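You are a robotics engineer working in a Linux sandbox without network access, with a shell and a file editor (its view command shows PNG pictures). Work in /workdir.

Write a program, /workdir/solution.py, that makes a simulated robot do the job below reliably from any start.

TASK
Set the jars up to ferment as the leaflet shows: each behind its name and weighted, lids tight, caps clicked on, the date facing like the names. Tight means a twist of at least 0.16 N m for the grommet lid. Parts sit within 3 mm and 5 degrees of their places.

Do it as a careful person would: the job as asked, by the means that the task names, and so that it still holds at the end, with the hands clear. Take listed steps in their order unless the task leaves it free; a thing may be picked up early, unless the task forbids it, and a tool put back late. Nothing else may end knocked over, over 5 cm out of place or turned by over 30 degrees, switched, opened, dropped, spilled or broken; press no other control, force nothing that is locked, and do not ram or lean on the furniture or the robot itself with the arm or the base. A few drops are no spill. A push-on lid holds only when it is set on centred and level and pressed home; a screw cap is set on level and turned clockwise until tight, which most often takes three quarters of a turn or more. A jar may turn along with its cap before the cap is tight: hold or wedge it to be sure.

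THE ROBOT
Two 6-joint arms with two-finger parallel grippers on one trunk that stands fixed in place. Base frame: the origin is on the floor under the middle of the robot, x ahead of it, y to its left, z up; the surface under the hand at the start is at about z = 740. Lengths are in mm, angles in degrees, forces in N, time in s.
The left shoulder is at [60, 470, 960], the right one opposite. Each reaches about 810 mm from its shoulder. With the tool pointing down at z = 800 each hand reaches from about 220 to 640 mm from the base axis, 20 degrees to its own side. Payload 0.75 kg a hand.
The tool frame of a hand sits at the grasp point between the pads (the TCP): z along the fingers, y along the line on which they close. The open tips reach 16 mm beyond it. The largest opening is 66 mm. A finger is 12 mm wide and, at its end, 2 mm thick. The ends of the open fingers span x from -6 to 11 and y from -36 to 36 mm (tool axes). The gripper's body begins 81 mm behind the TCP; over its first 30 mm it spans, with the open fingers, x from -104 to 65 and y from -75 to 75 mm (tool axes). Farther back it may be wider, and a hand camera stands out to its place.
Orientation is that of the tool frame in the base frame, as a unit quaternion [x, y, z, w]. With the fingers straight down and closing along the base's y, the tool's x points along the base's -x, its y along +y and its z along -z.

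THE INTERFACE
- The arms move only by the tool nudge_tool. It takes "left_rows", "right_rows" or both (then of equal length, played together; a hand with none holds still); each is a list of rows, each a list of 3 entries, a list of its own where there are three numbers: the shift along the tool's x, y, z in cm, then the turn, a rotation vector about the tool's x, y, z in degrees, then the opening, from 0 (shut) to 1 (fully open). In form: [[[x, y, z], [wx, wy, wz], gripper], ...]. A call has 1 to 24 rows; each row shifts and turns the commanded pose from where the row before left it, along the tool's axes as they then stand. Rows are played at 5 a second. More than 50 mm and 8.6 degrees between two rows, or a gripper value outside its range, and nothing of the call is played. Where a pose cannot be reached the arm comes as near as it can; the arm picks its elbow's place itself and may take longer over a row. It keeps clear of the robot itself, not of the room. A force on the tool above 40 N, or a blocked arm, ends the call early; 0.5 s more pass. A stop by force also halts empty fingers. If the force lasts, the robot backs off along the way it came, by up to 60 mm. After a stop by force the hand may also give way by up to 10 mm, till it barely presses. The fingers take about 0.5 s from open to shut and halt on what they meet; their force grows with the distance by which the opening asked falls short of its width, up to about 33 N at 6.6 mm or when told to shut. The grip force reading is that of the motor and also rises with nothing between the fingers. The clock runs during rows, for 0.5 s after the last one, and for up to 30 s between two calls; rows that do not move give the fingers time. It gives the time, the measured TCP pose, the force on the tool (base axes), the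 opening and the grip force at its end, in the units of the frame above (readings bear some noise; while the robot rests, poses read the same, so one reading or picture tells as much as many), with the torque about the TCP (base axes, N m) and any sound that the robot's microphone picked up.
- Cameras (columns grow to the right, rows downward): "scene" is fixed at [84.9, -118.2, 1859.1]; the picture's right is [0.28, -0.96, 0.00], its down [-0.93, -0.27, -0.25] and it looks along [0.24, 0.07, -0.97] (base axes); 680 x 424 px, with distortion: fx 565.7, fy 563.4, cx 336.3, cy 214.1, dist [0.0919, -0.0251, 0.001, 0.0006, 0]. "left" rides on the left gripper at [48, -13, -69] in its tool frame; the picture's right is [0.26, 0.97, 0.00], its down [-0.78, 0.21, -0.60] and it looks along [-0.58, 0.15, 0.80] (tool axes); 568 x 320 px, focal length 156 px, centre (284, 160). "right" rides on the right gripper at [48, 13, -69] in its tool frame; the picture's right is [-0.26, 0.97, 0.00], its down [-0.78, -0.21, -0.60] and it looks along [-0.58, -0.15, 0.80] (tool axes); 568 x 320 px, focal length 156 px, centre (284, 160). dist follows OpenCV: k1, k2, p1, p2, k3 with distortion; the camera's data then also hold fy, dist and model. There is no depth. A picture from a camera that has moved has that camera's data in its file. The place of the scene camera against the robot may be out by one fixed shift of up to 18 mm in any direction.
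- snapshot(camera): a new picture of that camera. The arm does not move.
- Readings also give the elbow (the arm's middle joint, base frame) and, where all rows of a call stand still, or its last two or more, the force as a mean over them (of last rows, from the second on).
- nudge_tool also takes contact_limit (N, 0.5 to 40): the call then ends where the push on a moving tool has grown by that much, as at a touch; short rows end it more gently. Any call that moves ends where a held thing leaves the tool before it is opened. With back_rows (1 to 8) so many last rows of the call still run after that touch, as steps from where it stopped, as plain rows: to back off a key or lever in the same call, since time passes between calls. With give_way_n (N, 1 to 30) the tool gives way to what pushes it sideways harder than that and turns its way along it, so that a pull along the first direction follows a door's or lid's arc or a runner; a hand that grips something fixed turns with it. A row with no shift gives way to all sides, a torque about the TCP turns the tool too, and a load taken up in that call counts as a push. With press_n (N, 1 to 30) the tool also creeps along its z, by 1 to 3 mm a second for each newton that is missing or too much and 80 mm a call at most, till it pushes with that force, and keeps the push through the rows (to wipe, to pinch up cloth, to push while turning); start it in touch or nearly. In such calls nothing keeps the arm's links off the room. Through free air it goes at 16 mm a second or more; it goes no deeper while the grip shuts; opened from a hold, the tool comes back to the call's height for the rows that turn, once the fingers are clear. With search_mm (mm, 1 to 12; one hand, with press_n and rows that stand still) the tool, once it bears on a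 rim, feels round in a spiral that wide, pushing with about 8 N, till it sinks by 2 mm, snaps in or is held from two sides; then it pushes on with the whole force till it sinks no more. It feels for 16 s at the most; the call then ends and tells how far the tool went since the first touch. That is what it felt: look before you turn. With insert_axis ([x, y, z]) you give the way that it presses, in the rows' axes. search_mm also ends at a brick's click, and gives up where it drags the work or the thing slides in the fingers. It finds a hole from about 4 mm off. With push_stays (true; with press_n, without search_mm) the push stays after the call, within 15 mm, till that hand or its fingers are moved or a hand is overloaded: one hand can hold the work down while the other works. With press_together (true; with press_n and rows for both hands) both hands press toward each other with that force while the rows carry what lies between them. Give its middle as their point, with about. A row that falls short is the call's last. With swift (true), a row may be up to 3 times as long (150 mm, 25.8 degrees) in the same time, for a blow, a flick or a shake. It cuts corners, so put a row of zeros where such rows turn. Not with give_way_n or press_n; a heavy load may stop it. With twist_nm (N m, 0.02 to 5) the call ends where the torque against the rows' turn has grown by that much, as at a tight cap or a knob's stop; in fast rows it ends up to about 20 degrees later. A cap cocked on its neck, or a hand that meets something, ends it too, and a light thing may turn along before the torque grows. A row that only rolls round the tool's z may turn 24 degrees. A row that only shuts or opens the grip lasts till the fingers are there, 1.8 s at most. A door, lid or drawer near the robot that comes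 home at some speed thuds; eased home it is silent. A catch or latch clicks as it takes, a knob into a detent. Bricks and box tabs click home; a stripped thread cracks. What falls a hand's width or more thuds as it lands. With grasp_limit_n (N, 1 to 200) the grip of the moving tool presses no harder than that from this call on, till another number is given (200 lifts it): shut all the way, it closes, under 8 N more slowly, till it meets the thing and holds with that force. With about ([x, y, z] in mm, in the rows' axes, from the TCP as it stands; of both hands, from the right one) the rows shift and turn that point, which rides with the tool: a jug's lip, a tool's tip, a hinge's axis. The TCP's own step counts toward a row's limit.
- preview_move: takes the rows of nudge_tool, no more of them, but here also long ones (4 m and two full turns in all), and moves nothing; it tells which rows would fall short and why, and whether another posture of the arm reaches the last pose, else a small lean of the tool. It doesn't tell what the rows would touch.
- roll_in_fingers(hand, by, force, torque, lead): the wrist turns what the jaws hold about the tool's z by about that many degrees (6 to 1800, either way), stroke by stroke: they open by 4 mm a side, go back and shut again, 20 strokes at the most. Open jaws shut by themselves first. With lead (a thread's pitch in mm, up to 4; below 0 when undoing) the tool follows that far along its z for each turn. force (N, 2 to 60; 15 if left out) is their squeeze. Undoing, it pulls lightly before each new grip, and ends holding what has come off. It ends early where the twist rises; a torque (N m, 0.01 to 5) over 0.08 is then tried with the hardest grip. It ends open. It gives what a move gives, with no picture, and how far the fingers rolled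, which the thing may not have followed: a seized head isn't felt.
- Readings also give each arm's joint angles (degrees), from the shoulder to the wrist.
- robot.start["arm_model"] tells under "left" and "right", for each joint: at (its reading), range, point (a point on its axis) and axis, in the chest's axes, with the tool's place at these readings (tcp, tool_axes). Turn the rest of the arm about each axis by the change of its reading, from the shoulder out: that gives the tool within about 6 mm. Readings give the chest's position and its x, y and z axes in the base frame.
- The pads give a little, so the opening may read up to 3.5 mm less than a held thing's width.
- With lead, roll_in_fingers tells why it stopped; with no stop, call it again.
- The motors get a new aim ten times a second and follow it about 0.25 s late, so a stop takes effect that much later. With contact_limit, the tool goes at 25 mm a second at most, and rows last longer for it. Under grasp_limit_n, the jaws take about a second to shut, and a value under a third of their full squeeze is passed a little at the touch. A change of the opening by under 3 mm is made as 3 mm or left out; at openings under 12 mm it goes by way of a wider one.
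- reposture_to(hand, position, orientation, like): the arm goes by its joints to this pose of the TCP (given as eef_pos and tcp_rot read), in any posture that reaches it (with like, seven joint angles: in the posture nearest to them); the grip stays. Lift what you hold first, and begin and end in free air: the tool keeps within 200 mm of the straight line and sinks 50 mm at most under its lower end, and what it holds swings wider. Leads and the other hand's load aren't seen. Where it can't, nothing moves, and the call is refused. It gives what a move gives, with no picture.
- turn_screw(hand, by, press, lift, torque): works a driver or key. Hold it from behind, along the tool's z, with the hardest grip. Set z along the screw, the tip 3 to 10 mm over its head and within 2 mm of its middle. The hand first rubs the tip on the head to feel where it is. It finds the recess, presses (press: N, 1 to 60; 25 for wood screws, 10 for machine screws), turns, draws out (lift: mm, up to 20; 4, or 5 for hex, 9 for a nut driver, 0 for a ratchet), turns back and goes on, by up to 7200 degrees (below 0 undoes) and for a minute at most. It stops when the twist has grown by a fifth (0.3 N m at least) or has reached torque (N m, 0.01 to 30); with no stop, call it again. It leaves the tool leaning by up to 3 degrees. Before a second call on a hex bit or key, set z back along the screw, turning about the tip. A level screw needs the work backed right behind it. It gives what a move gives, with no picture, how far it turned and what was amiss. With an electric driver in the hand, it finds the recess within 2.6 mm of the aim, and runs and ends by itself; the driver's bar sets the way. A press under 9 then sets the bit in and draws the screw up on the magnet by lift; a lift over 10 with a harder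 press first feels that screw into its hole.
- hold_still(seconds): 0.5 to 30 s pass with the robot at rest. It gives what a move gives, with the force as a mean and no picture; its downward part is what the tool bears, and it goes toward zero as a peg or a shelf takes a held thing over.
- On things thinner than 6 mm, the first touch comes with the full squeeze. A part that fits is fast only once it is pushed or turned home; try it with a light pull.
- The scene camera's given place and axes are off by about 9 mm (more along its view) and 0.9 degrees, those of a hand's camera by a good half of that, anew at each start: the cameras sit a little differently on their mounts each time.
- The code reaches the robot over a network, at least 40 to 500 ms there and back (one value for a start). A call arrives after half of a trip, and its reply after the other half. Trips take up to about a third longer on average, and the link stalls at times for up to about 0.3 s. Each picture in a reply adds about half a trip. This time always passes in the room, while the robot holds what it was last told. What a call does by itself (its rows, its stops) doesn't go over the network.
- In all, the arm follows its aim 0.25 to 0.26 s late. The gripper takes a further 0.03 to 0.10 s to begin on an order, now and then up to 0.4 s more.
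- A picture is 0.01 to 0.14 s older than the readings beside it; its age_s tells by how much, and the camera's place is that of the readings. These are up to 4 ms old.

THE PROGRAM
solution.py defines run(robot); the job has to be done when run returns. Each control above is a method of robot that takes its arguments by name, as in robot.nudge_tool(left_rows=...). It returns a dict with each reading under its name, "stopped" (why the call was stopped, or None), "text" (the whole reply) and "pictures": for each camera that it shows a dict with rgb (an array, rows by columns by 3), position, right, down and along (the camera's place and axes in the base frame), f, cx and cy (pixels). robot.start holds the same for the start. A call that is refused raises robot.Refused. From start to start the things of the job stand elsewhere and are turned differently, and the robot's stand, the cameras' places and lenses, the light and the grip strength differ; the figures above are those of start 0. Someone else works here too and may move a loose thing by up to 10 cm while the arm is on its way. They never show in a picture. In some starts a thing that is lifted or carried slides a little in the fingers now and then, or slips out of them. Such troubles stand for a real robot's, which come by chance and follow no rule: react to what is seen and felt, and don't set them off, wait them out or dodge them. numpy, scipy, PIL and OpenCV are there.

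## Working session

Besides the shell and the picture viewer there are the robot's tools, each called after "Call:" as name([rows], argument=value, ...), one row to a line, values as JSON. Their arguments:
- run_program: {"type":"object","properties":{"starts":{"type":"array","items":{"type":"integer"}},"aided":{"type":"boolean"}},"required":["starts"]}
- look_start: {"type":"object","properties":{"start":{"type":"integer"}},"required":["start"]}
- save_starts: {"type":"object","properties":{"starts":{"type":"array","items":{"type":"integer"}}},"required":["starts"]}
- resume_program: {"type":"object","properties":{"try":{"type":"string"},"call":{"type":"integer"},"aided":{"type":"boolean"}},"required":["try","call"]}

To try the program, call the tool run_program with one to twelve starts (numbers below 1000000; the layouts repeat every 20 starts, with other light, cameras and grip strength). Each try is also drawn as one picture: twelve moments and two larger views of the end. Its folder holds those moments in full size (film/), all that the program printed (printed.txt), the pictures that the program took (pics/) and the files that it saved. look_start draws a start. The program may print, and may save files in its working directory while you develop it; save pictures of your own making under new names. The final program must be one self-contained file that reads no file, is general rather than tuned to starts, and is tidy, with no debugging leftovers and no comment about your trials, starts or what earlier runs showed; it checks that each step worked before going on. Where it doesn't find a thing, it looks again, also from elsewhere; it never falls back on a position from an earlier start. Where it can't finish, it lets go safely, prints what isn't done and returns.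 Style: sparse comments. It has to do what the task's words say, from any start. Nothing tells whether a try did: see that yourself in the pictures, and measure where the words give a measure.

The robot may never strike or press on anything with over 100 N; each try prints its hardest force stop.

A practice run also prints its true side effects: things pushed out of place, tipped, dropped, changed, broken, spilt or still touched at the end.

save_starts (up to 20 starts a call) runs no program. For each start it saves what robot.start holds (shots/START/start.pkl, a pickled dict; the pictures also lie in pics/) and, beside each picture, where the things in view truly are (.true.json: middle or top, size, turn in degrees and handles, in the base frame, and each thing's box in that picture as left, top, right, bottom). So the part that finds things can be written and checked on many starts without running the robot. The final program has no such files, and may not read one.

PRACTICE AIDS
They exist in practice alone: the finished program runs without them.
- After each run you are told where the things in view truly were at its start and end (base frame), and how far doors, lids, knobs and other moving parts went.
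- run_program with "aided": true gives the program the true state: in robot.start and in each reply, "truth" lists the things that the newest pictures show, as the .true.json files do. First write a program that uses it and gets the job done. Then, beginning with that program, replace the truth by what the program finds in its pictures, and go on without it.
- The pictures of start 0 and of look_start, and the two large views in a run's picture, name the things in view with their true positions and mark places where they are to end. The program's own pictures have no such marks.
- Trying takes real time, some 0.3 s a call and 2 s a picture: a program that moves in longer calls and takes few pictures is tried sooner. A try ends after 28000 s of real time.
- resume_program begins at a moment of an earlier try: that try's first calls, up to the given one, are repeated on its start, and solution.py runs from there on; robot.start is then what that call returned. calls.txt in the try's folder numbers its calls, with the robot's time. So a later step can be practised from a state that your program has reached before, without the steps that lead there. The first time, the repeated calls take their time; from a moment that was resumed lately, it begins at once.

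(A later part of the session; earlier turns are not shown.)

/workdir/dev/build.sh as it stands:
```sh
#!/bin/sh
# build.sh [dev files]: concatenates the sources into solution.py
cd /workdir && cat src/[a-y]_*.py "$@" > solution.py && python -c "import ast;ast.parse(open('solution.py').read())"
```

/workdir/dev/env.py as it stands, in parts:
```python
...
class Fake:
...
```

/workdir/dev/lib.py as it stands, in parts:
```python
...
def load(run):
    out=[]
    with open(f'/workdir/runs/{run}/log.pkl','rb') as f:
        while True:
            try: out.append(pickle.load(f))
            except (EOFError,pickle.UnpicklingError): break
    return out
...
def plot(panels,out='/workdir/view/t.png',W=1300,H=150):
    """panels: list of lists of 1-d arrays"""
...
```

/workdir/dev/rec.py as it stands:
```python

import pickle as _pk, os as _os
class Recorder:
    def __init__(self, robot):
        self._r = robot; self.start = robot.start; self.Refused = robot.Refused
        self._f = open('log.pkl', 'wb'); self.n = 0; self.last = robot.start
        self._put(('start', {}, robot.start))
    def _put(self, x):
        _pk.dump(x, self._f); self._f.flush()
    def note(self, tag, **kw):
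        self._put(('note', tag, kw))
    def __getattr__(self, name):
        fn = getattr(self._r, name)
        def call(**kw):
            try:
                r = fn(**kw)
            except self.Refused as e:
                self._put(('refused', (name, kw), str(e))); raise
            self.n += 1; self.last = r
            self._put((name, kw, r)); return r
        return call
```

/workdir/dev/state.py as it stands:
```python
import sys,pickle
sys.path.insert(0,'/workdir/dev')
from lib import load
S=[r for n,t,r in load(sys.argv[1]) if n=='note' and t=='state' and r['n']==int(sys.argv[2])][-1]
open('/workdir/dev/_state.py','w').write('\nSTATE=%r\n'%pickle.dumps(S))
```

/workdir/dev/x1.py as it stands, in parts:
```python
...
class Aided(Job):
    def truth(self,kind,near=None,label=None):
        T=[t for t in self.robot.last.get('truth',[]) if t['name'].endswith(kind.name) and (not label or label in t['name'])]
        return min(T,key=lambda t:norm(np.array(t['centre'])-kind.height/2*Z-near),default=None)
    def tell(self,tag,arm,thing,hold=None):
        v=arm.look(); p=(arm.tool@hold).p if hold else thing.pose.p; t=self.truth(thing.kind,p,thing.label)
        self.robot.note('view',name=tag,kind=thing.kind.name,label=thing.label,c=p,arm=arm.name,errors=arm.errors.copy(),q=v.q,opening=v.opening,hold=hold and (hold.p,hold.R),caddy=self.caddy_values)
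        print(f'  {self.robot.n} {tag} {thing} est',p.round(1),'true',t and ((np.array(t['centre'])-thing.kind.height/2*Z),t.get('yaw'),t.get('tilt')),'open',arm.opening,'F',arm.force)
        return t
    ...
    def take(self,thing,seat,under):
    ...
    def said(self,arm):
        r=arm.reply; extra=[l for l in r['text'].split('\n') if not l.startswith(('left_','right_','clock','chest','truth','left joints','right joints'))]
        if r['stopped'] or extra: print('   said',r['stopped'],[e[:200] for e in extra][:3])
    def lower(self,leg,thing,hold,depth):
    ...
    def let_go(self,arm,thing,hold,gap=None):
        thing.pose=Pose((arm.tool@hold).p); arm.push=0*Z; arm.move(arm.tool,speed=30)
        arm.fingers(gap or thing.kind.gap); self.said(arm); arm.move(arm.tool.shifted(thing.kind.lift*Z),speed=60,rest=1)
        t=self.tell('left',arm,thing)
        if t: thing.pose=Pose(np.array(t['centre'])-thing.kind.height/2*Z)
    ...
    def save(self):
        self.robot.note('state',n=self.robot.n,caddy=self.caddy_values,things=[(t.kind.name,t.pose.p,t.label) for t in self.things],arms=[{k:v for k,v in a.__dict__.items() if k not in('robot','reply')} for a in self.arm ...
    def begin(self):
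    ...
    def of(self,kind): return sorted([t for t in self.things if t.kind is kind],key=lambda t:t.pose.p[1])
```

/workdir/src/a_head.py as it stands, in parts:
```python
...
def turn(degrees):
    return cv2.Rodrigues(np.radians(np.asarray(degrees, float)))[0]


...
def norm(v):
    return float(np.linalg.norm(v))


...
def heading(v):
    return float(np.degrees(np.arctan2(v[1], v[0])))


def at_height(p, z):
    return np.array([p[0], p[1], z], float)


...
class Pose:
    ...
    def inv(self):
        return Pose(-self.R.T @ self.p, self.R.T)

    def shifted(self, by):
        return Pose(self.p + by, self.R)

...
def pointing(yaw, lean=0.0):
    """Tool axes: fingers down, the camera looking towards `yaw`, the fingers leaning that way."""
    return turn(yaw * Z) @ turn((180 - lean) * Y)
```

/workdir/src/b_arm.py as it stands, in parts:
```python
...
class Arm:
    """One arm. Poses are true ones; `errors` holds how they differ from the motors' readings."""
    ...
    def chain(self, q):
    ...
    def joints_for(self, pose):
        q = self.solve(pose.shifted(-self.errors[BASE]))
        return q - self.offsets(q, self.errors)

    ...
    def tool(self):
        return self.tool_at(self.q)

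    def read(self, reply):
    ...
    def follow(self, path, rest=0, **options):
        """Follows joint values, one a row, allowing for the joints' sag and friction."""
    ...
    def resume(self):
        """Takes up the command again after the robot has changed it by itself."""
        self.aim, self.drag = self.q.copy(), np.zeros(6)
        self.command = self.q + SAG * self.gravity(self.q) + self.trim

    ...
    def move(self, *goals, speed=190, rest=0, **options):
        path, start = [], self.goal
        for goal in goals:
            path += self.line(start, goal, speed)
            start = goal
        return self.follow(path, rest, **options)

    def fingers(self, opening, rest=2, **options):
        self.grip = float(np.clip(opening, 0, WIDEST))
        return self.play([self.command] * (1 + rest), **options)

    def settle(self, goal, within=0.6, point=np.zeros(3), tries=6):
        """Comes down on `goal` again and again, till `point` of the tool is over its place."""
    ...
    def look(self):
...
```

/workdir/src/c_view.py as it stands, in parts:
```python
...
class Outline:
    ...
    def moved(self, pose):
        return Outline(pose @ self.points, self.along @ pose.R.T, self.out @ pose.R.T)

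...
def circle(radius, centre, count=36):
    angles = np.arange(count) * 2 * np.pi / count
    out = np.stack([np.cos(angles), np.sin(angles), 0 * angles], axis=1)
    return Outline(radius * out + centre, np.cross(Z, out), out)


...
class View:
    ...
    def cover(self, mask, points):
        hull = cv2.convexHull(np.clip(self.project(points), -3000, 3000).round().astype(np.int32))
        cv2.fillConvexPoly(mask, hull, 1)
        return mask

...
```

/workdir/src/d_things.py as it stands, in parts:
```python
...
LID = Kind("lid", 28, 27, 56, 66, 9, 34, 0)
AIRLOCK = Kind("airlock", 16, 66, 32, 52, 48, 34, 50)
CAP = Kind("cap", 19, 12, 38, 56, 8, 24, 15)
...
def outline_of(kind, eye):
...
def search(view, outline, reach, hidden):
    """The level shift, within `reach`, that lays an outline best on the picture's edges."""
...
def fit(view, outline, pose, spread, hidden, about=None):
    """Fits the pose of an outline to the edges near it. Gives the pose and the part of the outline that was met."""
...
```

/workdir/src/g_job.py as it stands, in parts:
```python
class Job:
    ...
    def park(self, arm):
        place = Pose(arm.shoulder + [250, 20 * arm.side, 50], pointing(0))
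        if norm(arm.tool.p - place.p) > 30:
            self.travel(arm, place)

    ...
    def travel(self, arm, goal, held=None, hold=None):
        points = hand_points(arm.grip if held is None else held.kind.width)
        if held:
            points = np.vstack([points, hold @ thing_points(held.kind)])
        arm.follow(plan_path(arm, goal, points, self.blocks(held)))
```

View /workdir/view/t.png

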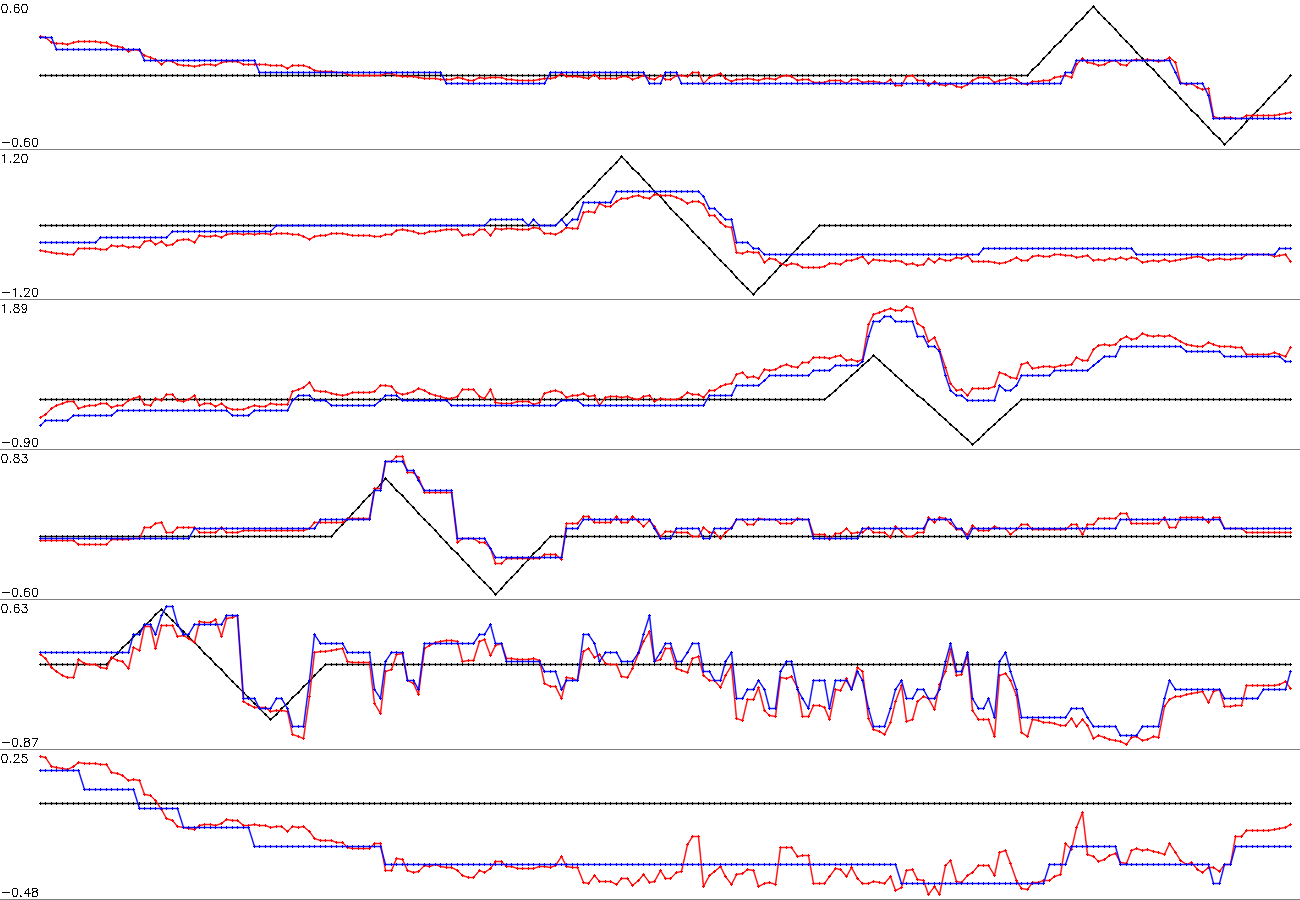

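```bash
cd /workdir
cat > dev/x3.py <<'E'
def run(robot):
    np.set_printoptions(precision=1,suppress=True,linewidth=200)
    job=Aided(Recorder(robot)); job.begin(); robot=job.robot; job.left.read(robot.start); job.left.resume(); job.park(job.left)
    L=job.of(LID); rng=np.random.default_rng(0)
    for l,p in zip(L,((298,-50),(296,51),(297,151))): l.pose=Pose(np.array([*p,852.]))
    def sight(arm,target,th=None,hold=None):
        v=arm.look(); hid=v.hidden.copy()
        if th: v.cover(hid,(v.tool@hold)@np.vstack([circle(th.kind.radius+2,z*Z).points for z in(23 if th.kind is AIRLOCK else 0,th.kind.height)]))
        o=outline_of(target.kind,target.pose.inv()@v.camera.p); p=target.pose.shifted(search(v,o.moved(target.pose),5,hid)); f,q=fit(v,o,p,np.array([3,3,0,0,0,0]),hid)
        t=job.truth(target.kind,f.p); print('  sight',target,f.p,round(q,2),'true',t['centre']); target.pose=f
    def trial(th,seat,top,target,n):
        under=[t for t in job.things if norm((t.pose.p-seat.p)[:2])<8]
        leg,hold=job.take(th,seat,under); arm=leg.arm
        if leg.place is not seat: job.lower(leg,th,hold,0); job.let_go(arm,th,hold); leg,hold=job.take(th,seat,under); arm=leg.arm
        s=Pose(seat.p,turn(leg.put_yaw*Z))@hold.inv()
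        job.travel(arm,s.shifted((top+24)*Z+(0 if th.kind is AIRLOCK else 45*s.R[:,1])),th,hold); arm.move(arm.goal,rest=1); sight(arm,target,th,hold); seat=Pose(at_height(target.pose.p,seat.p[2]))
        s=Pose(seat.p,turn(leg.put_yaw*Z))@hold.inv(); arm.move(s.shifted((top+20)*Z))
        def say(tag):
            t=job.truth(th.kind,seat.p); u=job.truth(target.kind,seat.p)
            print('   ',tag,'est',(arm.tool@hold).p-seat.p,'true',np.array(t['centre'])-th.kind.height/2*Z,t['tilt'],'under',u['centre'],u['tilt'],'F',arm.force,'t',arm.reply['clock'])
        for k in range(n):
            off=turn(rng.uniform(0,360)*Z)[:,0]*rng.uniform(1.3,3)
            g=s.shifted((top+7)*Z+off); arm.move(g,speed=60); arm.settle(g,0.8,hold.p,2)
            arm.move(g.shifted(-9*Z),speed=15,rest=1); say('probe')
            r=arm.read(robot.nudge_tool(**{arm.name+'_rows':[[[0,0,0],[0,0,0],0]]*2},press_n=8,search_mm=4,insert_axis=(arm.tool.R.T@-Z).tolist())); job.said(arm); arm.resume(); say('searched')
            if 'snap' in r['text']: break
            if k<n-1: arm.move(arm.tool.shifted((top+8+seat.p[2]-(arm.tool@hold).p[2])*Z),speed=30)
        job.tell('in',arm,th,hold); arm.push=0*Z
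        if (arm.tool@hold).p[2]>seat.p[2]+3: arm.move(arm.tool.shifted(30*Z)); raise SystemExit
        th.pose=Pose((arm.tool@hold).p); arm.fingers(th.kind.gap); arm.move(arm.tool.shifted(th.kind.lift*Z),speed=60,rest=1); job.tell('left',arm,th)
    A=job.of(AIRLOCK)[::-1]
    try:
        for th,lid in zip(A,L[::-1]): trial(th,Pose(lid.pose.p+13*Z),14.5,lid,4)
        job.save()
        for th,lock in zip(job.of(CAP)[::-1],A[::-1]): trial(th,Pose(lock.pose.p+59*Z),7,lock,4)
    except SystemExit: pass
E
cd dev; python state.py 010_start0 480; cd ..; dev/build.sh dev/rec.py dev/_state.py dev/x1.py dev/x3.py
```

```text
(no output)
```

Call:
resume_program(try="010_start0", call=480, aided=true)

```text
start 0: the program crashed; ended at 1420 s after 224 calls; force stops 3, the hardest at 56 N; side effects: none; picture: runs/014_start0/film.png
truly, at the start (base frame, mm): chili jar middle [435.0, 335.0, 804.0], turned -90.0 degrees; glass weight middle [290.0, 420.0, 765.0], turned -90.0 degrees; airlock middle [455.0, -170.0, 791.0], turned -90.0 degrees; mustard green jar middle [435.0, 245.0, 804.0], turned -90.0 degrees; glass weight middle [290.0, 340.0, 765.0], turned -90.0 degrees; airlock middle [455.0, -240.0, 791.0], turned -90.0 degrees; carrot jar middle [435.0, 425.0, 804.0], turned -90.0 degrees; glass weight middle [290.0, 260.0, 765.0], turned -90.0 degrees; airlock middle [455.0, -310.0, 791.0], turned -90.0 degrees; date slate middle [350.0, -205.0, 789.0], turned -90.0 degrees; grommet lid middle [432.0, 149.0, 767.0], turned -7.0 degrees; dust cap middle [255.0, -170.0, 760.0], turned -90.0 degrees; grommet lid middle [431.0, 39.0, 767.0], turned 125.0 degrees; dust cap middle [255.0, -245.0, 760.0], turned -90.0 degrees; grommet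 lid middle [454.0, -97.0, 767.0], turned -113.0 degrees; dust cap middle [252.0, -350.0, 760.0], turned 67.0 degrees
truly, at the end (base frame, mm): chili jar middle [295.0, 151.0, 814.0], turned 176.0 degrees; glass weight middle [293.0, 152.0, 851.0], turned 169.0 degrees; airlock middle [295.0, 150.0, 898.0], turned -32.0 degrees; mustard green jar middle [297.0, 50.0, 814.0], turned -147.0 degrees; glass weight middle [296.0, 50.0, 851.0], turned -167.0 degrees; airlock middle [304.0, 2.0, 806.0], turned 107.0 degrees; carrot jar middle [299.0, -49.0, 814.0], turned -113.0 degrees; glass weight middle [299.0, -51.0, 851.0], turned -60.0 degrees; airlock middle [455.0, -310.0, 791.0], turned -86.0 degrees; date slate middle [343.0, 1.0, 799.0], turned -89.0 degrees; grommet lid middle [295.0, 151.0, 866.0], turned -87.0 degrees; dust cap middle [293.0, -52.0, 877.0], turned -28.0 degrees; grommet lid middle [297.0, 50.0, 866.0], turned 66.0 degrees; dust cap middle [264.0, 113.0, 796.0], turned 115.0 degrees; grommet lid middle [299.0, -49.0, 866.0], turned -116.0 degrees; dust cap middle [252.0, -350.0, 760.0], turned 67.0 degrees
e [288.  68. 879.] 3 under [295.0, 150.0, 898.0] 0 F [0.3 1.1 7.5] t 1379.3
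    probe est [-0.7 -0.2  1. ] true [290.  60. 926.] 6 under [295.0, 150.0, 898.0] 0 F [3.1 7.6 1. ] t 1387.7
   said None ['the right tool went since the first touch: [1.0, 2.9, 0.6]', 'stops so far: 3, the hardest at 56 N']
    searched est [  2.9   9.1 -45.5] true [294.  69. 880.] 3 under [295.0, 150.0, 898.0] 0 F [0.1 0.1 7.5] t 1408.7
  697 in cap est [290.8  62.1 879.4] true (array([294.,  69., 880.]), -132.0, 3) open 35.8 F [0.1 0.1 7.5]
  700 left cap est [290.8  62.1 879.4] true (array([264., 113., 790.]), 115.0, 180) open 55.8 F [-0.8 -2.6  0.1]
  703 hover cap est [ 252. -350.  754.] true (array([ 252., -350.,  754.]), 67.0, 0) open 55.8 F [-0.4  0.9  1.2]
cap right lean 15 to [444.  32. 754.]
Traceback (most recent call last):
  File "solution.py", line 975, in run
    for th,lock in zip(job.of(CAP)[::-1],A[::-1]): trial(th,Pose(lock.pose.p+59*Z),7,lock,4)
                                                   ~~~~~^^^^^^^^^^^^^^^^^^^^^^^^^^^^^^^^^^^^
  File "solution.py", line 953, in trial
    leg,hold=job.take(th,seat,under); arm=leg.arm
             ~~~~~~~~^^^^^^^^^^^^^^^
  File "solution.py", line 890, in take
    arm.settle(grip.shifted((kind.lift-6)*Z),1.2,PAD,3); arm.move(grip,speed=60); m=arm.settle(grip,1.0,PAD,3)
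    ~~~~~~~~~~^^^^^^^^^^^^^^^^^^^^^^^^^^^^^^^^^^^^^^^^^
  File "solution.py", line 250, in settle
    self.follow([q - way * FRICTION * part for part in (1.2, 1.2, 0.8, 0.4, 0)])
    ~~~~~~~~~~~^^^^^^^^^^^^^^^^^^^^^^^^^^^^^^^^^^^^^^^^^^^^^^^^^^^^^^^^^^^^^^^^^
  File "solution.py", line 212, in follow
    return self.play(commands + commands[-1:] * rest, **options)
           ~~~~~~~~~^^^^^^^^^^^^^^^^^^^^^^^^^^^^^^^^^^^^^^^^^^^^
  File "solution.py", line 190, in play
    reply = self.read(self.robot.nudge_tool(**{self.name + "_rows": rows}, **options))
                      ~~~~~~~~~~~~~~~~~~~~~^^^^^^^^^^^^^^^^^^^^^^^^^^^^^^^^^^^^^^^^^^
  File "solution.py", line 858, in call
    r = fn(**kw)
Refused: row 3 steps farther than a row can; nothing moved
```

```bash
cd /workdir; cut -c1-220 runs/014_start0/printed.txt | head -120
```

```text
  484 hover airlock est [ 455. -170.  758.] true (array([ 455., -170.,  758.]), -90.0, 0) open 52.0 F [0.7 0.6 0.9]
airlock right lean 30 to [297. 151. 865.]
  490 around airlock est [ 455. -170.  758.] true (array([ 455., -170.,  758.]), -90.0, 0) open 52.0 F [ 0.1 -0.4  1.4]
  miss [0.5 0.5 1.2] open 30.6 32.4
  493 held airlock est [ 453.7 -170.   787.7] true (array([ 454., -170.,  788.]), -90.0, 1) open 30.6 F [-1.  -1.  -2.1]
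  sight lid [297.1 150.7 852. ] 0.76 true [297.0, 151.0, 866.0]
    probe est [-1.5 -1.6 14. ] true [296. 150. 878.] 1 under [297.0, 151.0, 866.0] 0 F [1.8 2.7 0.5] t 800.3
   said None ['the right tool went since the first touch: [-0.5, -1.2, -0.4]']
    searched est [-0.5  2.6  1.2] true [296. 151. 866.] 2 under [296.0, 150.0, 866.0] 0 F [-0.1  0.2  8.3] t 818.5
    probe est [ 1.4  0.9 15.6] true [299. 152. 880.] 0 under [296.0, 153.0, 866.0] 1 F [1.5 3.1 7.9] t 825.7
   said None ['the right tool went since the first touch: [-0.5, -0.2, -0.8]']
    searched est [ 1.2  2.  14.8] true [298. 152. 879.] 1 under [296.0, 150.0, 866.0] 0 F [ 0.2 -0.3  8.7] t 842.5
    probe est [-0.4  0.2 15.8] true [297. 151. 880.] 1 under [297.0, 154.0, 867.0] 2 F [0.1 1.4 6.4] t 849.4
   said stopped in row 2 (right hand): it sank and bears again, or is held from two sides; the commanded pose is now the measured one ['the right tool went since the first touch: [0.2, 3.2, -14.6]', 'stopped in row 2 (ri
    searched est [-0.2  3.6  1.2] true [297. 153. 866.] 1 under [297.0, 153.0, 866.0] 1 F [-0.3 -1.2  6.8] t 854.1
    probe est [-2.4  0.3 16.4] true [295. 150. 881.] 2 under [296.0, 151.0, 866.0] 0 F [-0.4 -1.   0.2] t 861.0
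   said None ['the right tool went since the first touch: [-0.7, -1.0, -0.1]']
    searched est [-0.4  3.6  1.2] true [296. 152. 866.] 3 under [295.0, 151.0, 866.0] 0 F [ 0.5 -0.7  8.2] t 879.5
  521 in airlock est [296.6 154.3 866.2] true (array([296., 153., 866.]), -34.0, 3) open 30.1 F [ 0.5 -0.7  8.2]
  524 left airlock est [296.6 154.3 866.2] true (array([294., 151., 866.]), -35.0, 4) open 52.2 F [-1.8 -5.7 -1.3]
  526 hover airlock est [ 455. -240.  758.] true (array([ 455., -240.,  758.]), -90.0, 0) open 52.2 F [0.4 1.1 1.5]
airlock right lean 5 to [296.  51. 865.]
  534 around airlock est [ 455. -240.  758.] true (array([ 455., -240.,  758.]), -90.0, 0) open 52.2 F [0.6 0.7 0.2]
  miss [ 1.3 -1.2  0.7] open 30.9 32.9
  537 held airlock est [ 451.4 -240.1  788.5] true (array([ 452., -239.,  788.]), -89.0, 2) open 30.9 F [ 0.1 -0.8 -1.6]
  sight lid [296.7  49.4 852. ] 0.89 true [296.0, 50.0, 866.0]
    probe est [-11.2   3.7  15.5] true [286.  54. 880.] 3 under [297.0, 51.0, 866.0] 0 F [1.9 4.2 5.2] t 914.4
   said None ['the right tool went since the first touch: [-0.1, -1.4, -1.1]']
    searched est [-10.1   5.   14.3] true [287.  53. 879.] 2 under [297.0, 50.0, 866.0] 0 F [-0.1  0.5  8.7] t 931.9
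    probe est [ 1.6 -3.  14.6] true [298.  46. 879.] 2 under [297.0, 51.0, 866.0] 0 F [1.  2.  9.7] t 938.4
   said None ['the right tool went since the first touch: [-0.7, -0.3, -0.5]']
    searched est [ 1.5 -2.1 14. ] true [298.  46. 879.] 1 under [297.0, 51.0, 866.0] 0 F [ 0.2 -0.1  9. ] t 955.3
    probe est [-1.2  0.4 14.1] true [295.  50. 879.] 3 under [297.0, 51.0, 866.0] 0 F [0.7 2.5 7.5] t 961.8
   said None ['the right tool went since the first touch: [0.1, 1.5, -0.4]']
    searched est [-0.8  3.7 13.8] true [295.  50. 879.] 7 under [295.0, 49.0, 866.0] 2 F [0.9 0.2 9.1] t 978.6
    probe est [-6.  -4.1  6.3] true [290.  45. 872.] 11 under [298.0, 52.0, 866.0] 0 F [1.2 2.4 1. ] t 985.2
   said None ['the right tool went since the first touch: [-0.4, 0.4, -1.5]']
    searched est [-5.2 -0.2  1. ] true [289.  44. 867.] 17 under [297.0, 50.0, 866.0] 0 F [-0.5  0.2  8.4] t 1002.8
  565 in airlock est [291.5  49.2 866. ] true (array([289.,  44., 867.]), -54.0, 17) open 30.7 F [-0.5  0.2  8.4]
  568 left airlock est [291.5  49.2 866. ] true (array([292.,  43., 867.]), -54.0, 16) open 51.8 F [-2.2 -3.  -1.1]
  570 hover airlock est [ 455. -310.  758.] true (array([ 455., -310.,  758.]), -90.0, 0) open 51.8 F [-0.6  0.1  1. ]
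airlock right lean 0 to [298. -50. 865.]
  578 around airlock est [ 455. -310.  758.] true (array([ 458., -302.,  760.]), -97.0, 19) open 52.0 F [-1.2 -0.5  7.1]
  miss [16.4  0.8 27.1] open 0.0 25.5
  581 held airlock est [ 428.8 -322.2  751.2] true (array([ 451., -311.,  759.]), -86.0, 9) open 0.0 F [0.6 0.3 0.2]
  sight lid [297.9 -50.2 852. ] 0.75 true [298.0, -50.0, 866.0]
    probe est [-19.4  15.5 -29.3] true [303.   6. 773.] 90 under [298.0, -50.0, 866.0] 0 F [2.6 3.8 0.3] t 1038.4
   said None ['the right tool went since the first touch: [-0.2, -2.6, 0.1]', 'stops so far: 2, the hardest at 56 N']
    searched est [-14.6  21.2 -67.4] true [303.   6. 773.] 90 under [298.0, -50.0, 866.0] 0 F [-0.1  1.2  7.8] t 1058.7
    probe est [-2.9  1.9  5.4] true [303.   6. 773.] 90 under [298.0, -50.0, 866.0] 0 F [1.  1.4 1. ] t 1068.0
   said None ['stops so far: 2, the hardest at 56 N']
    searched est [ -0.4   8.9 -65.8] true [303.   6. 773.] 90 under [298.0, -51.0, 866.0] 0 F [0.5 1.1 3.1] t 1080.6
    probe est [-0.2  0.8 10.4] true [303.   6. 773.] 90 under [298.0, -50.0, 866.0] 0 F [0.5 1.3 1. ] t 1089.8
   said None ['the right tool went since the first touch: [-0.3, 0.0, 0.0]', 'stops so far: 2, the hardest at 56 N']
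    searched est [  1.4   5.3 -55.6] true [303.   6. 773.] 90 under [299.0, -49.0, 866.0] 1 F [0.  0.7 7.5] t 1111.0
    probe est [-2.8 -3.9  7.1] true [303.   6. 773.] 90 under [298.0, -50.0, 866.0] 0 F [2.2 3.  0.6] t 1120.2
   said None ['the right tool went since the first touch: [-0.7, -0.8, -0.1]', 'stops so far: 2, the hardest at 56 N']
    searched est [ -0.6   2.  -55.6] true [303.   6. 773.] 90 under [298.0, -50.0, 866.0] 0 F [0.1 0.4 7.6] t 1141.6
  609 in airlock est [297.3 -48.2 809.4] true (array([303.,   6., 773.]), 107.0, 90) open 0.0 F [0.1 0.4 7.6]
  612 left airlock est [297.3 -48.2 809.4] true (array([303.,   6., 773.]), 107.0, 90) open 51.5 F [-0.3  0.1 -0.9]
== state at 612 None
  614 hover cap est [ 255. -170.  754.] true (array([ 255., -170.,  754.]), -90.0, 0) open 55.7 F [1.  0.5 0.2]
cap right lean 0 to [297.3 -48.2 868.4]
  622 around cap est [ 255. -170.  754.] true (array([ 255., -170.,  754.]), -90.0, 0) open 55.7 F [0.2 0.4 0.6]
  miss [ 0.4  0.8 -1.7] open 37.0 33.2
  625 held cap est [ 252.5 -164.7  779.6] true (array([ 252., -164.,  779.]), -89.0, 1) open 37.0 F [ 0.4 -0.5 -1.8]
  sight airlock [295.2 -51.1 809.4] 0.25 true [303.0, 6.0, 806.0]
    probe est [-5.7  8.1 11.6] true [290. -43. 880.] 2 under [303.0, 6.0, 806.0] 90 F [ 2.1  4.7 12.2] t 1176.7
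   said None ['the right tool went since the first touch: [-0.4, -1.2, -0.7]', 'stops so far: 2, the hardest at 56 N']
    searched est [-6.   6.8 11. ] true [289. -44. 880.] 1 under [303.0, 6.0, 806.0] 90 F [0.1 0.5 9.2] t 1193.6
    probe est [-1.1 -0.2  2.5] true [294. -51. 871.] 1 under [303.0, 6.0, 806.0] 90 F [0.7 0.7 5. ] t 1199.9
   said None ['the right tool went since the first touch: [-0.5, -0.8, 0.0]', 'stops so far: 2, the hardest at 56 N']
    searched est [-1.3 -0.7  2.6] true [294. -52. 871.] 1 under [303.0, 6.0, 806.0] 90 F [-0.3  0.   8.9] t 1216.7
    probe est [-1.8 -1.4  7.7] true [293. -52. 877.] 13 under [303.0, 6.0, 806.0] 90 F [ 0.5  1.  10.7] t 1223.5
   said None ['the right tool went since the first touch: [1.1, -3.0, -3.9]', 'stops so far: 2, the hardest at 56 N']
    searched est [-1.3 -4.5  3.6] true [294. -55. 873.] 17 under [303.0, 6.0, 806.0] 90 F [-0.5 -1.5  9. ] t 1240.3
    probe est [ 0.1 -3.8  4.1] true [295. -55. 874.] 19 under [303.0, 6.0, 806.0] 90 F [1.  0.5 0.9] t 1246.9
   said None ['the right tool went since the first touch: [0.0, 0.4, -0.4]', 'stops so far: 2, the hardest at 56 N']
    searched est [ 0.1 -3.1  2.4] true [295. -54. 872.] 15 under [303.0, 6.0, 806.0] 90 F [-0.3 -0.9  8.9] t 1264.1
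  653 in cap est [295.3 -54.2 870.8] true (array([295., -54., 872.]), -24.0, 15) open 36.8 F [-0.3 -0.9  8.9]
  656 left cap est [295.3 -54.2 870.8] true (array([293., -52., 871.]), -29.0, 0) open 55.8 F [-0.4 -0.7 -1.1]
  658 hover cap est [ 255. -245.  754.] true (array([ 255., -245.,  754.]), -90.0, 0) open 55.8 F [-0.3  0.1  0.9]
cap right lean 5 to [291.5  49.2 925. ]
  666 around cap est [ 255. -245.  754.] true (array([ 260., -237.,  754.]), -103.0, 0) open 55.8 F [0.6 0.2 0.9]
  miss [ 2.1  1.  -0.4] open 36.0 32.7
  669 held cap est [ 253.1 -239.8  782.4] true (array([ 253., -232.,  782.]), -103.0, 2) open 36.0 F [ 0.2 -0.5 -2.1]
  sight airlock [287.9  53.  866. ] 0.15 true [295.0, 150.0, 898.0]
    probe est [-29.   16.6   1.9] true [262.  77. 927.] 10 under [295.0, 150.0, 898.0] 0 F [2.6 6.6 0.3] t 1298.2
   said None ['the right tool went since the first touch: [1.1, 2.0, 0.4]', 'stops so far: 3, the hardest at 56 N']
    searched est [-26.8  25.2 -54.2] true [264.  85. 871.] 10 under [295.0, 150.0, 898.0] 0 F [-0.3  0.4  6.7] t 1319.8
    probe est [-5.4  1.6 -0.8] true [286.  62. 924.] 1 under [295.0, 150.0, 898.0] 0 F [2.7 6.5 0.2] t 1329.0
   said None ['the right tool went since the first touch: [0.4, 2.9, 0.5]', 'stops so far: 3, the hardest at 56 N']
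    searched est [ -2.8  10.1 -45.4] true [288.  70. 880.] 2 under [295.0, 150.0, 898.0] 0 F [0.1 0.7 7.6] t 1349.9
    probe est [-4.9  2.5 -0.4] true [286.  63. 925.] 3 under [295.0, 150.0, 898.0] 0 F [3.3 7.7 1.6] t 1358.2
   said None ['the right tool went since the first touch: [-0.5, -0.9, -0.4]', 'stops so far: 3, the hardest at 56 N']
    searched est [ -3.1   8.3 -46.6] true [288.  68. 879.] 3 under [295.0, 150.0, 898.0] 0 F [0.3 1.1 7.5] t 1379.3
    probe est [-0.7 -0.2  1. ] true [290.  60. 926.] 6 under [295.0, 150.0, 898.0] 0 F [3.1 7.6 1. ] t 1387.7
   said None ['the right tool went since the first touch: [1.0, 2.9, 0.6]', 'stops so far: 3, the hardest at 56 N']
    searched est [  2.9   9.1 -45.5] true [294.  69. 880.] 3 under [295.0, 150.0, 898.0] 0 F [0.1 0.1 7.5] t 1408.7
  697 in cap est [290.8  62.1 879.4] true (array([294.,  69., 880.]), -132.0, 3) open 35.8 F [0.1 0.1 7.5]
  700 left cap est [290.8  62.1 879.4] true (array([264., 113., 790.]), 115.0, 180) open 55.8 F [-0.8 -2.6  0.1]
  703 hover cap est [ 252. -350.  754.] true (array([ 252., -350.,  754.]), 67.0, 0) open 55.8 F [-0.4  0.9  1.2]
cap right lean 15 to [444.  32. 754.]
Traceback (most recent call last):
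  File "solution.py", line 975, in run
    for th,lock in zip(job.of(CAP)[::-1],A[::-1]): trial(th,Pose(lock.pose.p+59*Z),7,lock,4)
                                                   ~~~~~^^^^^^^^^^^^^^^^^^^^^^^^^^^^^^^^^^^^
  File "solution.py", line 953, in trial
    leg,hold=job.take(th,seat,under); arm=leg.arm
             ~~~~~~~~^^^^^^^^^^^^^^^
  File "solution.py", line 890, in take
    arm.settle(grip.shifted((kind.lift-6)*Z),1.2,PAD,3); arm.move(grip,speed=60); m=arm.settle(grip,1.0,PAD,3)
    ~~~~~~~~~~^^^^^^^^^^^^^^^^^^^^^^^^^^^^^^^^^^^^^^^^^
  File "solution.py", line 250, in settle
    self.follow([q - way * FRICTION * part for part in (1.2, 1.2, 0.8, 0.4, 0)])
    ~~~~~~~~~~~^^^^^^^^^^^^^^^^^^^^^^^^^^^^^^^^^^^^^^^^^^^^^^^^^^^^^^^^^^^^^^^^^
```

```bash
cd /workdir/dev; cat > s2.py <<'E'
from env import *
from lib import plot
L=load('013_start0'); arm=Arm(Fake(L[0][2]),'right')
rows=[]
for k,(n,t,r) in enumerate(L):
    if n=='note' and t=='st':
        rep=L[k-1][2]; arm.read(rep); tool,axes,pts=arm.chain(arm.q)
        tau=np.sum(axes*(np.cross(tool.p-pts,arm.force)/1000+arm.torque),axis=1)
        rows.append((r['c'],r['j'],tau))
c,j,tau=(np.array(x) for x in zip(*rows))
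G=np.degrees(1/np.array([43,265,227,10,37,10.4]))
plot([[c[:,k],j[:,k],j[:,k]-G[k]*tau[:,k]] for k in range(6)])
for run in ('005_start0','006_start0','004_start0','003_start0'):
    try:
        P=[r for n,t,r in load(run) if n=='preview_move']
        if P: print(run,P[0]); break
    except Exception as e: print(e)
print(L[20][2]['text'] if L[20][0]=='nudge_tool' else L[21][2]['text'])
E
python s2.py | cut -c1-900
```

```text
[Errno 2] No such file or directory: '/workdir/runs/003_start0/log.pkl'
clock: 14.1
left_eef_pos: [308.5, 491.2, 1008.5]
left_tcp_rot: [0.001, 1.0, -0.001, -0.002]
left_contact_force: [1.8, -0.7, 0.6]
left_mean force: [1.54, -0.47, 0.84]
left_wrist_torque: [0.03, 0.04, 0.06]
left_opening: 65.9
left_finger_force: 0.0
left_joint angles: [-4.9, -19.6, 0.0, 120.1, 0.1, 79.8, -5.1]
left_elbow: [15.1, 466.0, 1263.1]
right_eef_pos: [320.1, -61.5, 930.4]
right_tcp_rot: [-0.487, 0.873, -0.003, 0.001]
right_contact_force: [0.1, -0.1, 1.2]
right_mean force: [-0.46, 0.39, 0.53]
right_wrist_torque: [-0.02, -0.03, -0.02]
right_opening: 65.9
right_finger_force: 0.0
right_joint angles: [57.6, 27.7, 0.0, 75.3, -0.3, 77.1, -0.7]
right_elbow: [163.1, -307.9, 1198.1]
right joints allow a turn about the tool's z of: [170.0, -170.0]
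chest position: [0.1, 0.1, 960.0]
chest axes: [[1.0, 0.0, 0.0], [0.0, 1.0, 0.0], [0.0, 0.0, 1.0]]
```

View /workdir/view/t.png

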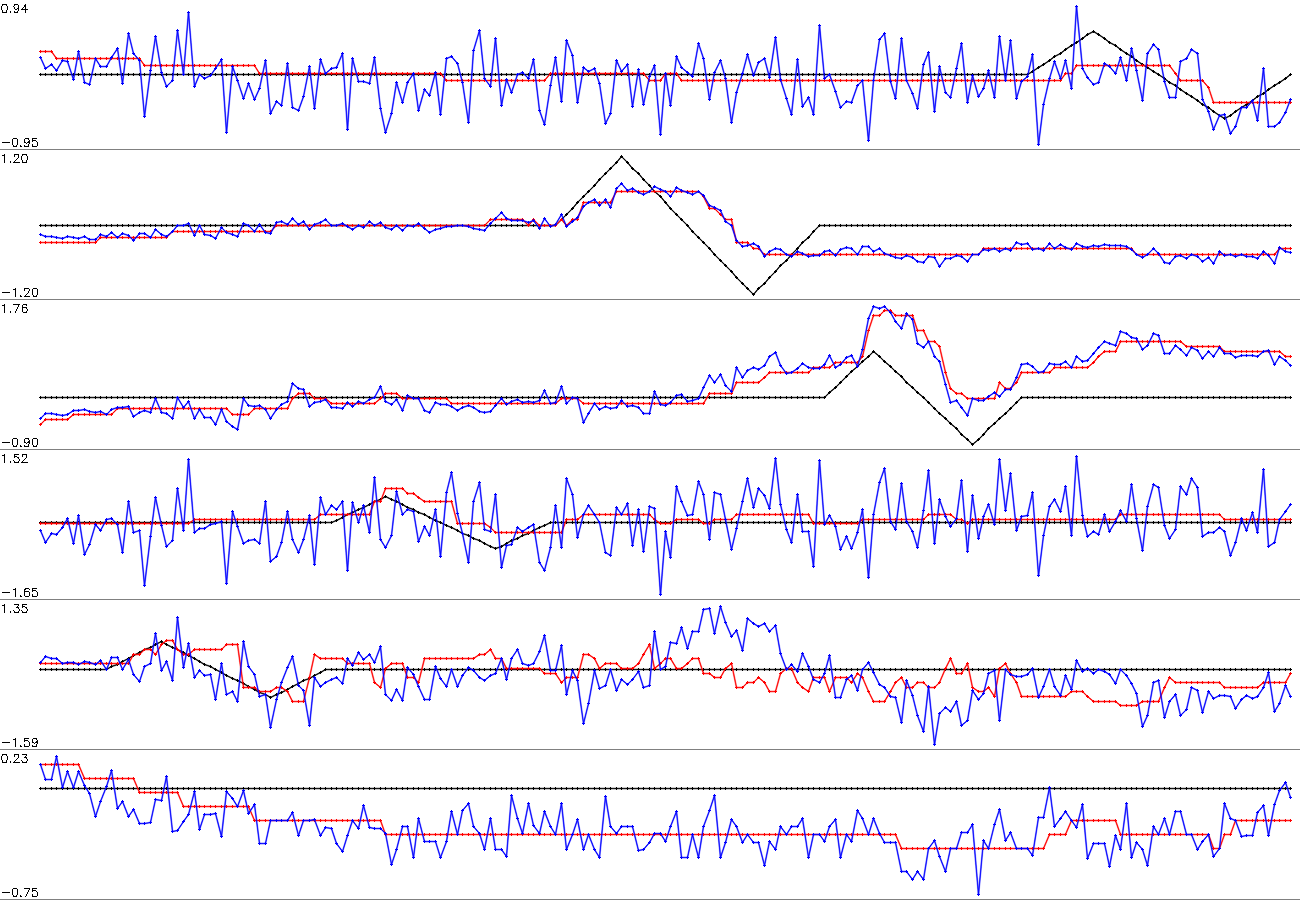

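```bash
cd /workdir
cat > dev/x2.py <<'E'
def run(robot):
    np.set_printoptions(precision=2,suppress=True,linewidth=200)
    robot=Recorder(robot); job=Job(robot); arm=job.right; job.park(job.left)
    print(robot.preview_move(right_rows=[[[0,0,0],[0,0,0],1]])['text'][:300])
    for p,lean in (([320,-60,930.],0),([300,130,930.],25)):
        g=Pose(np.array(p),pointing(heading(np.array(p)-arm.shoulder),lean)); arm.move(g,rest=2); q=arm.joints_for(g); F=turn(heading(g.p-arm.shoulder)*Z)
        def vert(*hs): return [arm.joints_for(g.shifted(h*Z)) for h in hs]
        e=np.eye(6)
        for name,path in (('v4',vert(4,4,2,0)),('v8',vert(8,8,5,2,0)),('v16',vert(16,16,12,8,4,0)),('v16slow',vert(16,16,*np.linspace(14,0,12))),('sh',[q-s*e[1] for s in(1,1,.5,0)]),
                ('all1',[q-s*np.ones(6) for s in(1,1,1,.66,.33,0)]),('all2',[q-s*np.ones(6) for s in(2,2,2,1.5,1,.5,0)])):
            P=[];Q=[]
            for k in range(10): arm.follow(path); P.append((arm.tool@[0,0,50]-g@[0,0,50])@F); Q.append(arm.q-q)
            P=np.array(P); Q=np.array(Q); robot.note('rep',name=name,P=P,Q=Q); print(name,P[1:].mean(0),P[1:].std(0),'step',np.diff(P[1:],axis=0).std(0)/1.41,'q',Q[1:].std(0))
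E
dev/build.sh dev/rec.py dev/x2.py
```

```text
(no output)
```

Call:
run_program(starts=[0], aided=true)

```text
start 0: the program ran to its end; ended at 287 s after 144 calls; force stops 0; side effects: none; picture: runs/015_start0/film.png
truly, at the start (base frame, mm): chili jar middle [435.0, 335.0, 804.0], turned -90.0 degrees; glass weight middle [290.0, 420.0, 765.0], turned -90.0 degrees; airlock middle [455.0, -170.0, 791.0], turned -90.0 degrees; mustard green jar middle [435.0, 245.0, 804.0], turned -90.0 degrees; glass weight middle [290.0, 340.0, 765.0], turned -90.0 degrees; airlock middle [455.0, -240.0, 791.0], turned -90.0 degrees; carrot jar middle [435.0, 425.0, 804.0], turned -90.0 degrees; glass weight middle [290.0, 260.0, 765.0], turned -90.0 degrees; airlock middle [455.0, -310.0, 791.0], turned -90.0 degrees; date slate middle [350.0, -205.0, 789.0], turned -90.0 degrees; grommet lid middle [432.0, 149.0, 767.0], turned -7.0 degrees; dust cap middle [255.0, -170.0, 760.0], turned -90.0 degrees; grommet lid middle [431.0, 39.0, 767.0], turned 125.0 degrees; dust cap middle [255.0, -245.0, 760.0], turned -90.0 degrees; grommet lid middle [454.0, -97.0, 767.0], turned -113.0 degrees; dust cap middle [252.0, -350.0, 760.0], turned 67.0 degrees
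truly, at the end (base frame, mm): chili jar middle [435.0, 335.0, 804.0], turned -90.0 degrees; glass weight middle [290.0, 420.0, 765.0], turned -90.0 degrees; airlock middle [455.0, -170.0, 791.0], turned -90.0 degrees; mustard green jar middle [435.0, 245.0, 804.0], turned -90.0 degrees; glass weight middle [290.0, 340.0, 765.0], turned -90.0 degrees; airlock middle [455.0, -240.0, 791.0], turned -90.0 degrees; carrot jar middle [435.0, 425.0, 804.0], turned -90.0 degrees; glass weight middle [290.0, 260.0, 765.0], turned -90.0 degrees; airlock middle [455.0, -310.0, 791.0], turned -90.0 degrees; date slate middle [350.0, -205.0, 789.0], turned -90.0 degrees; grommet lid middle [432.0, 149.0, 767.0], turned -7.0 degrees; grommet lid middle [431.0, 39.0, 767.0], turned 125.0 degrees; dust cap middle [255.0, -245.0, 760.0], turned -90.0 degrees; grommet lid middle [454.0, -97.0, 767.0], turned -113.0 degrees; dust cap middle [252.0, -350.0, 760.0], turned 67.0 degrees; jar caddy middle [308.0, 50.0, 772.0], turned -90.0 degrees
every row is in reach
v4 [-1.08 -1.97  0.88] [1.18 0.33 1.59] step [0.88 0.27 1.11] q [0.03 0.06 0.37 0.06 0.27 0.05]
v8 [-0.59 -3.02  1.81] [0.78 0.27 0.94] step [0.6  0.29 0.99] q [0.04 0.16 0.29 0.05 0.22 0.07]
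v16 [ 0.37 -3.57  3.28] [0.91 0.42 0.73] step [0.61 0.17 0.81] q [0.03 0.25 0.42 0.05 0.26 0.09]
v16slow [ 0.31 -4.65  2.42] [0.72 0.38 0.65] step [0.52 0.21 0.65] q [0.03 0.13 0.28 0.07 0.26 0.08]
sh [-0.65 -5.4   0.62] [1.22 0.39 1.65] step [0.77 0.38 2.05] q [0.02 0.24 0.23 0.07 0.17 0.06]
all1 [ 0.55 -4.57  3.08] [0.93 0.64 0.78] step [0.98 0.46 0.71] q [0.11 0.2  0.28 0.11 0.18 0.14]
all2 [ 1.08 -4.11  3.98] [0.97 0.85 0.8 ] step [0.92 0.94 0.69] q [0.11 0.19 0.33 0.1  0.19 0.13]
v4 [ 1.97 -4.95 -5.06] [1.24 0.4  2.97] step [0.98 0.44 1.86] q [0.03 0.06 0.47 0.14 0.3  0.09]
v8 [ 4.1  -4.92 -0.54] [0.51 0.3  2.1 ] step [0.64 0.22 2.12] q [0.01 0.14 0.3  0.09 0.23 0.04]
v16 [ 3.37 -5.01 -5.82] [1.16 0.29 5.31] step [1.11 0.3  4.96] q [0.01 0.34 0.56 0.05 0.43 0.02]
v16slow [  2.04  -4.68 -11.16] [0.96 0.12 3.18] step [1.19 0.17 4.11] q [0.02 0.25 0.86 0.05 0.64 0.03]
sh [ 2.27 -5.69 -1.35] [0.87 0.2  2.55] step [1.08 0.22 2.62] q [0.02 0.36 0.4  0.08 0.31 0.08]
all1 [ 1.27 -8.16 -1.63] [1.17 0.98 2.96] step [1.53 1.01 3.71] q [0.1  0.3  0.6  0.24 0.34 0.2 ]
all2 [ 1.46 -8.54 -0.28] [0.88 0.79 2.04] step [0.76 0.94 1.81] q [0.1  0.35 0.47 0.13 0.34 0.16]
```

```bash
cd /workdir/dev; cat > s1.py <<'E'
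from lib import *
L=load('015_start0')
S=[r for n,t,r in L if n=='note' and t=='rep']
P=np.vstack([s['P'] for s in S]); Q=np.vstack([s['Q'] for s in S])
plot([[P[:,k]] for k in range(3)]+[[Q[:,k]] for k in range(6)],H=105)
print([ (t) for n,t,r in L if n=='nudge_tool'][30])
print([ r['text'] for n,t,r in L if n=='nudge_tool'][110][-700:])
E
python s1.py 2>&1 | tail -22
```

```text
{'right_rows': [[[-0.3054840752045592, -0.01763208273640089, -2.9654197156984083], [0.015750358644089874, -1.6037053829415897, 0.022405311989069778], 1.0], [[0.0, 0.0, 0.0], [0.0, 0.0, 0.0], 1.0], [[0.3428884260210879, 0.010604589385889086, 1.5762730789062402], [-0.011870198539896322, 1.3864650134045753, -0.01183182851267534], 1.0], [[0.008381796587791257, 0.0030770533943723422, 0.5806788565615534], [-0.0023563394371258002, 0.21525574657601754, -0.004247193391436857], 1.0], [[0.0003362977215886076, 0.002152367649517828, 0.3997375914512077], [-0.0006868797035853241, 0.0009695940842074899, -0.0031908668050975733], 1.0], [[0.0003536180204832817, 0.00215888615433073, 0.3997207112159572], [-0.0007193783030137073, 0.0010158134368372645, -0.003161555867132432], 1.0]]}
.002, 1.0, -0.002, 0.0]
left_contact_force: [0.3, -0.2, 0.2]
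left_wrist_torque: [0.0, 0.0, 0.0]
left_opening: 65.9
left_finger_force: 0.2
left_joint angles: [-5.2, -20.0, 0.0, 120.3, 0.1, 79.8, -5.4]
left_elbow: [14.1, 466.0, 1262.0]
right_eef_pos: [304.7, 131.2, 921.6]
right_tcp_rot: [-0.553, 0.805, 0.111, 0.182]
right_contact_force: [1.6, 4.9, -0.1]
right_wrist_torque: [-0.07, 0.02, -0.02]
right_opening: 65.9
right_finger_force: 0.1
right_joint angles: [68.1, 49.2, 0.0, 42.2, -1.0, 64.0, -0.6]
right_elbow: [159.1, -223.0, 1111.1]
right joints allow a turn about the tool's z of: [170.0, -170.0]
chest position: [0.1, 0.1, 960.0]
chest axes: [[1.0, 0.0, 0.0], [0.0, 1.0, 0.0], [0.0, 0.0, 1.0]]
```

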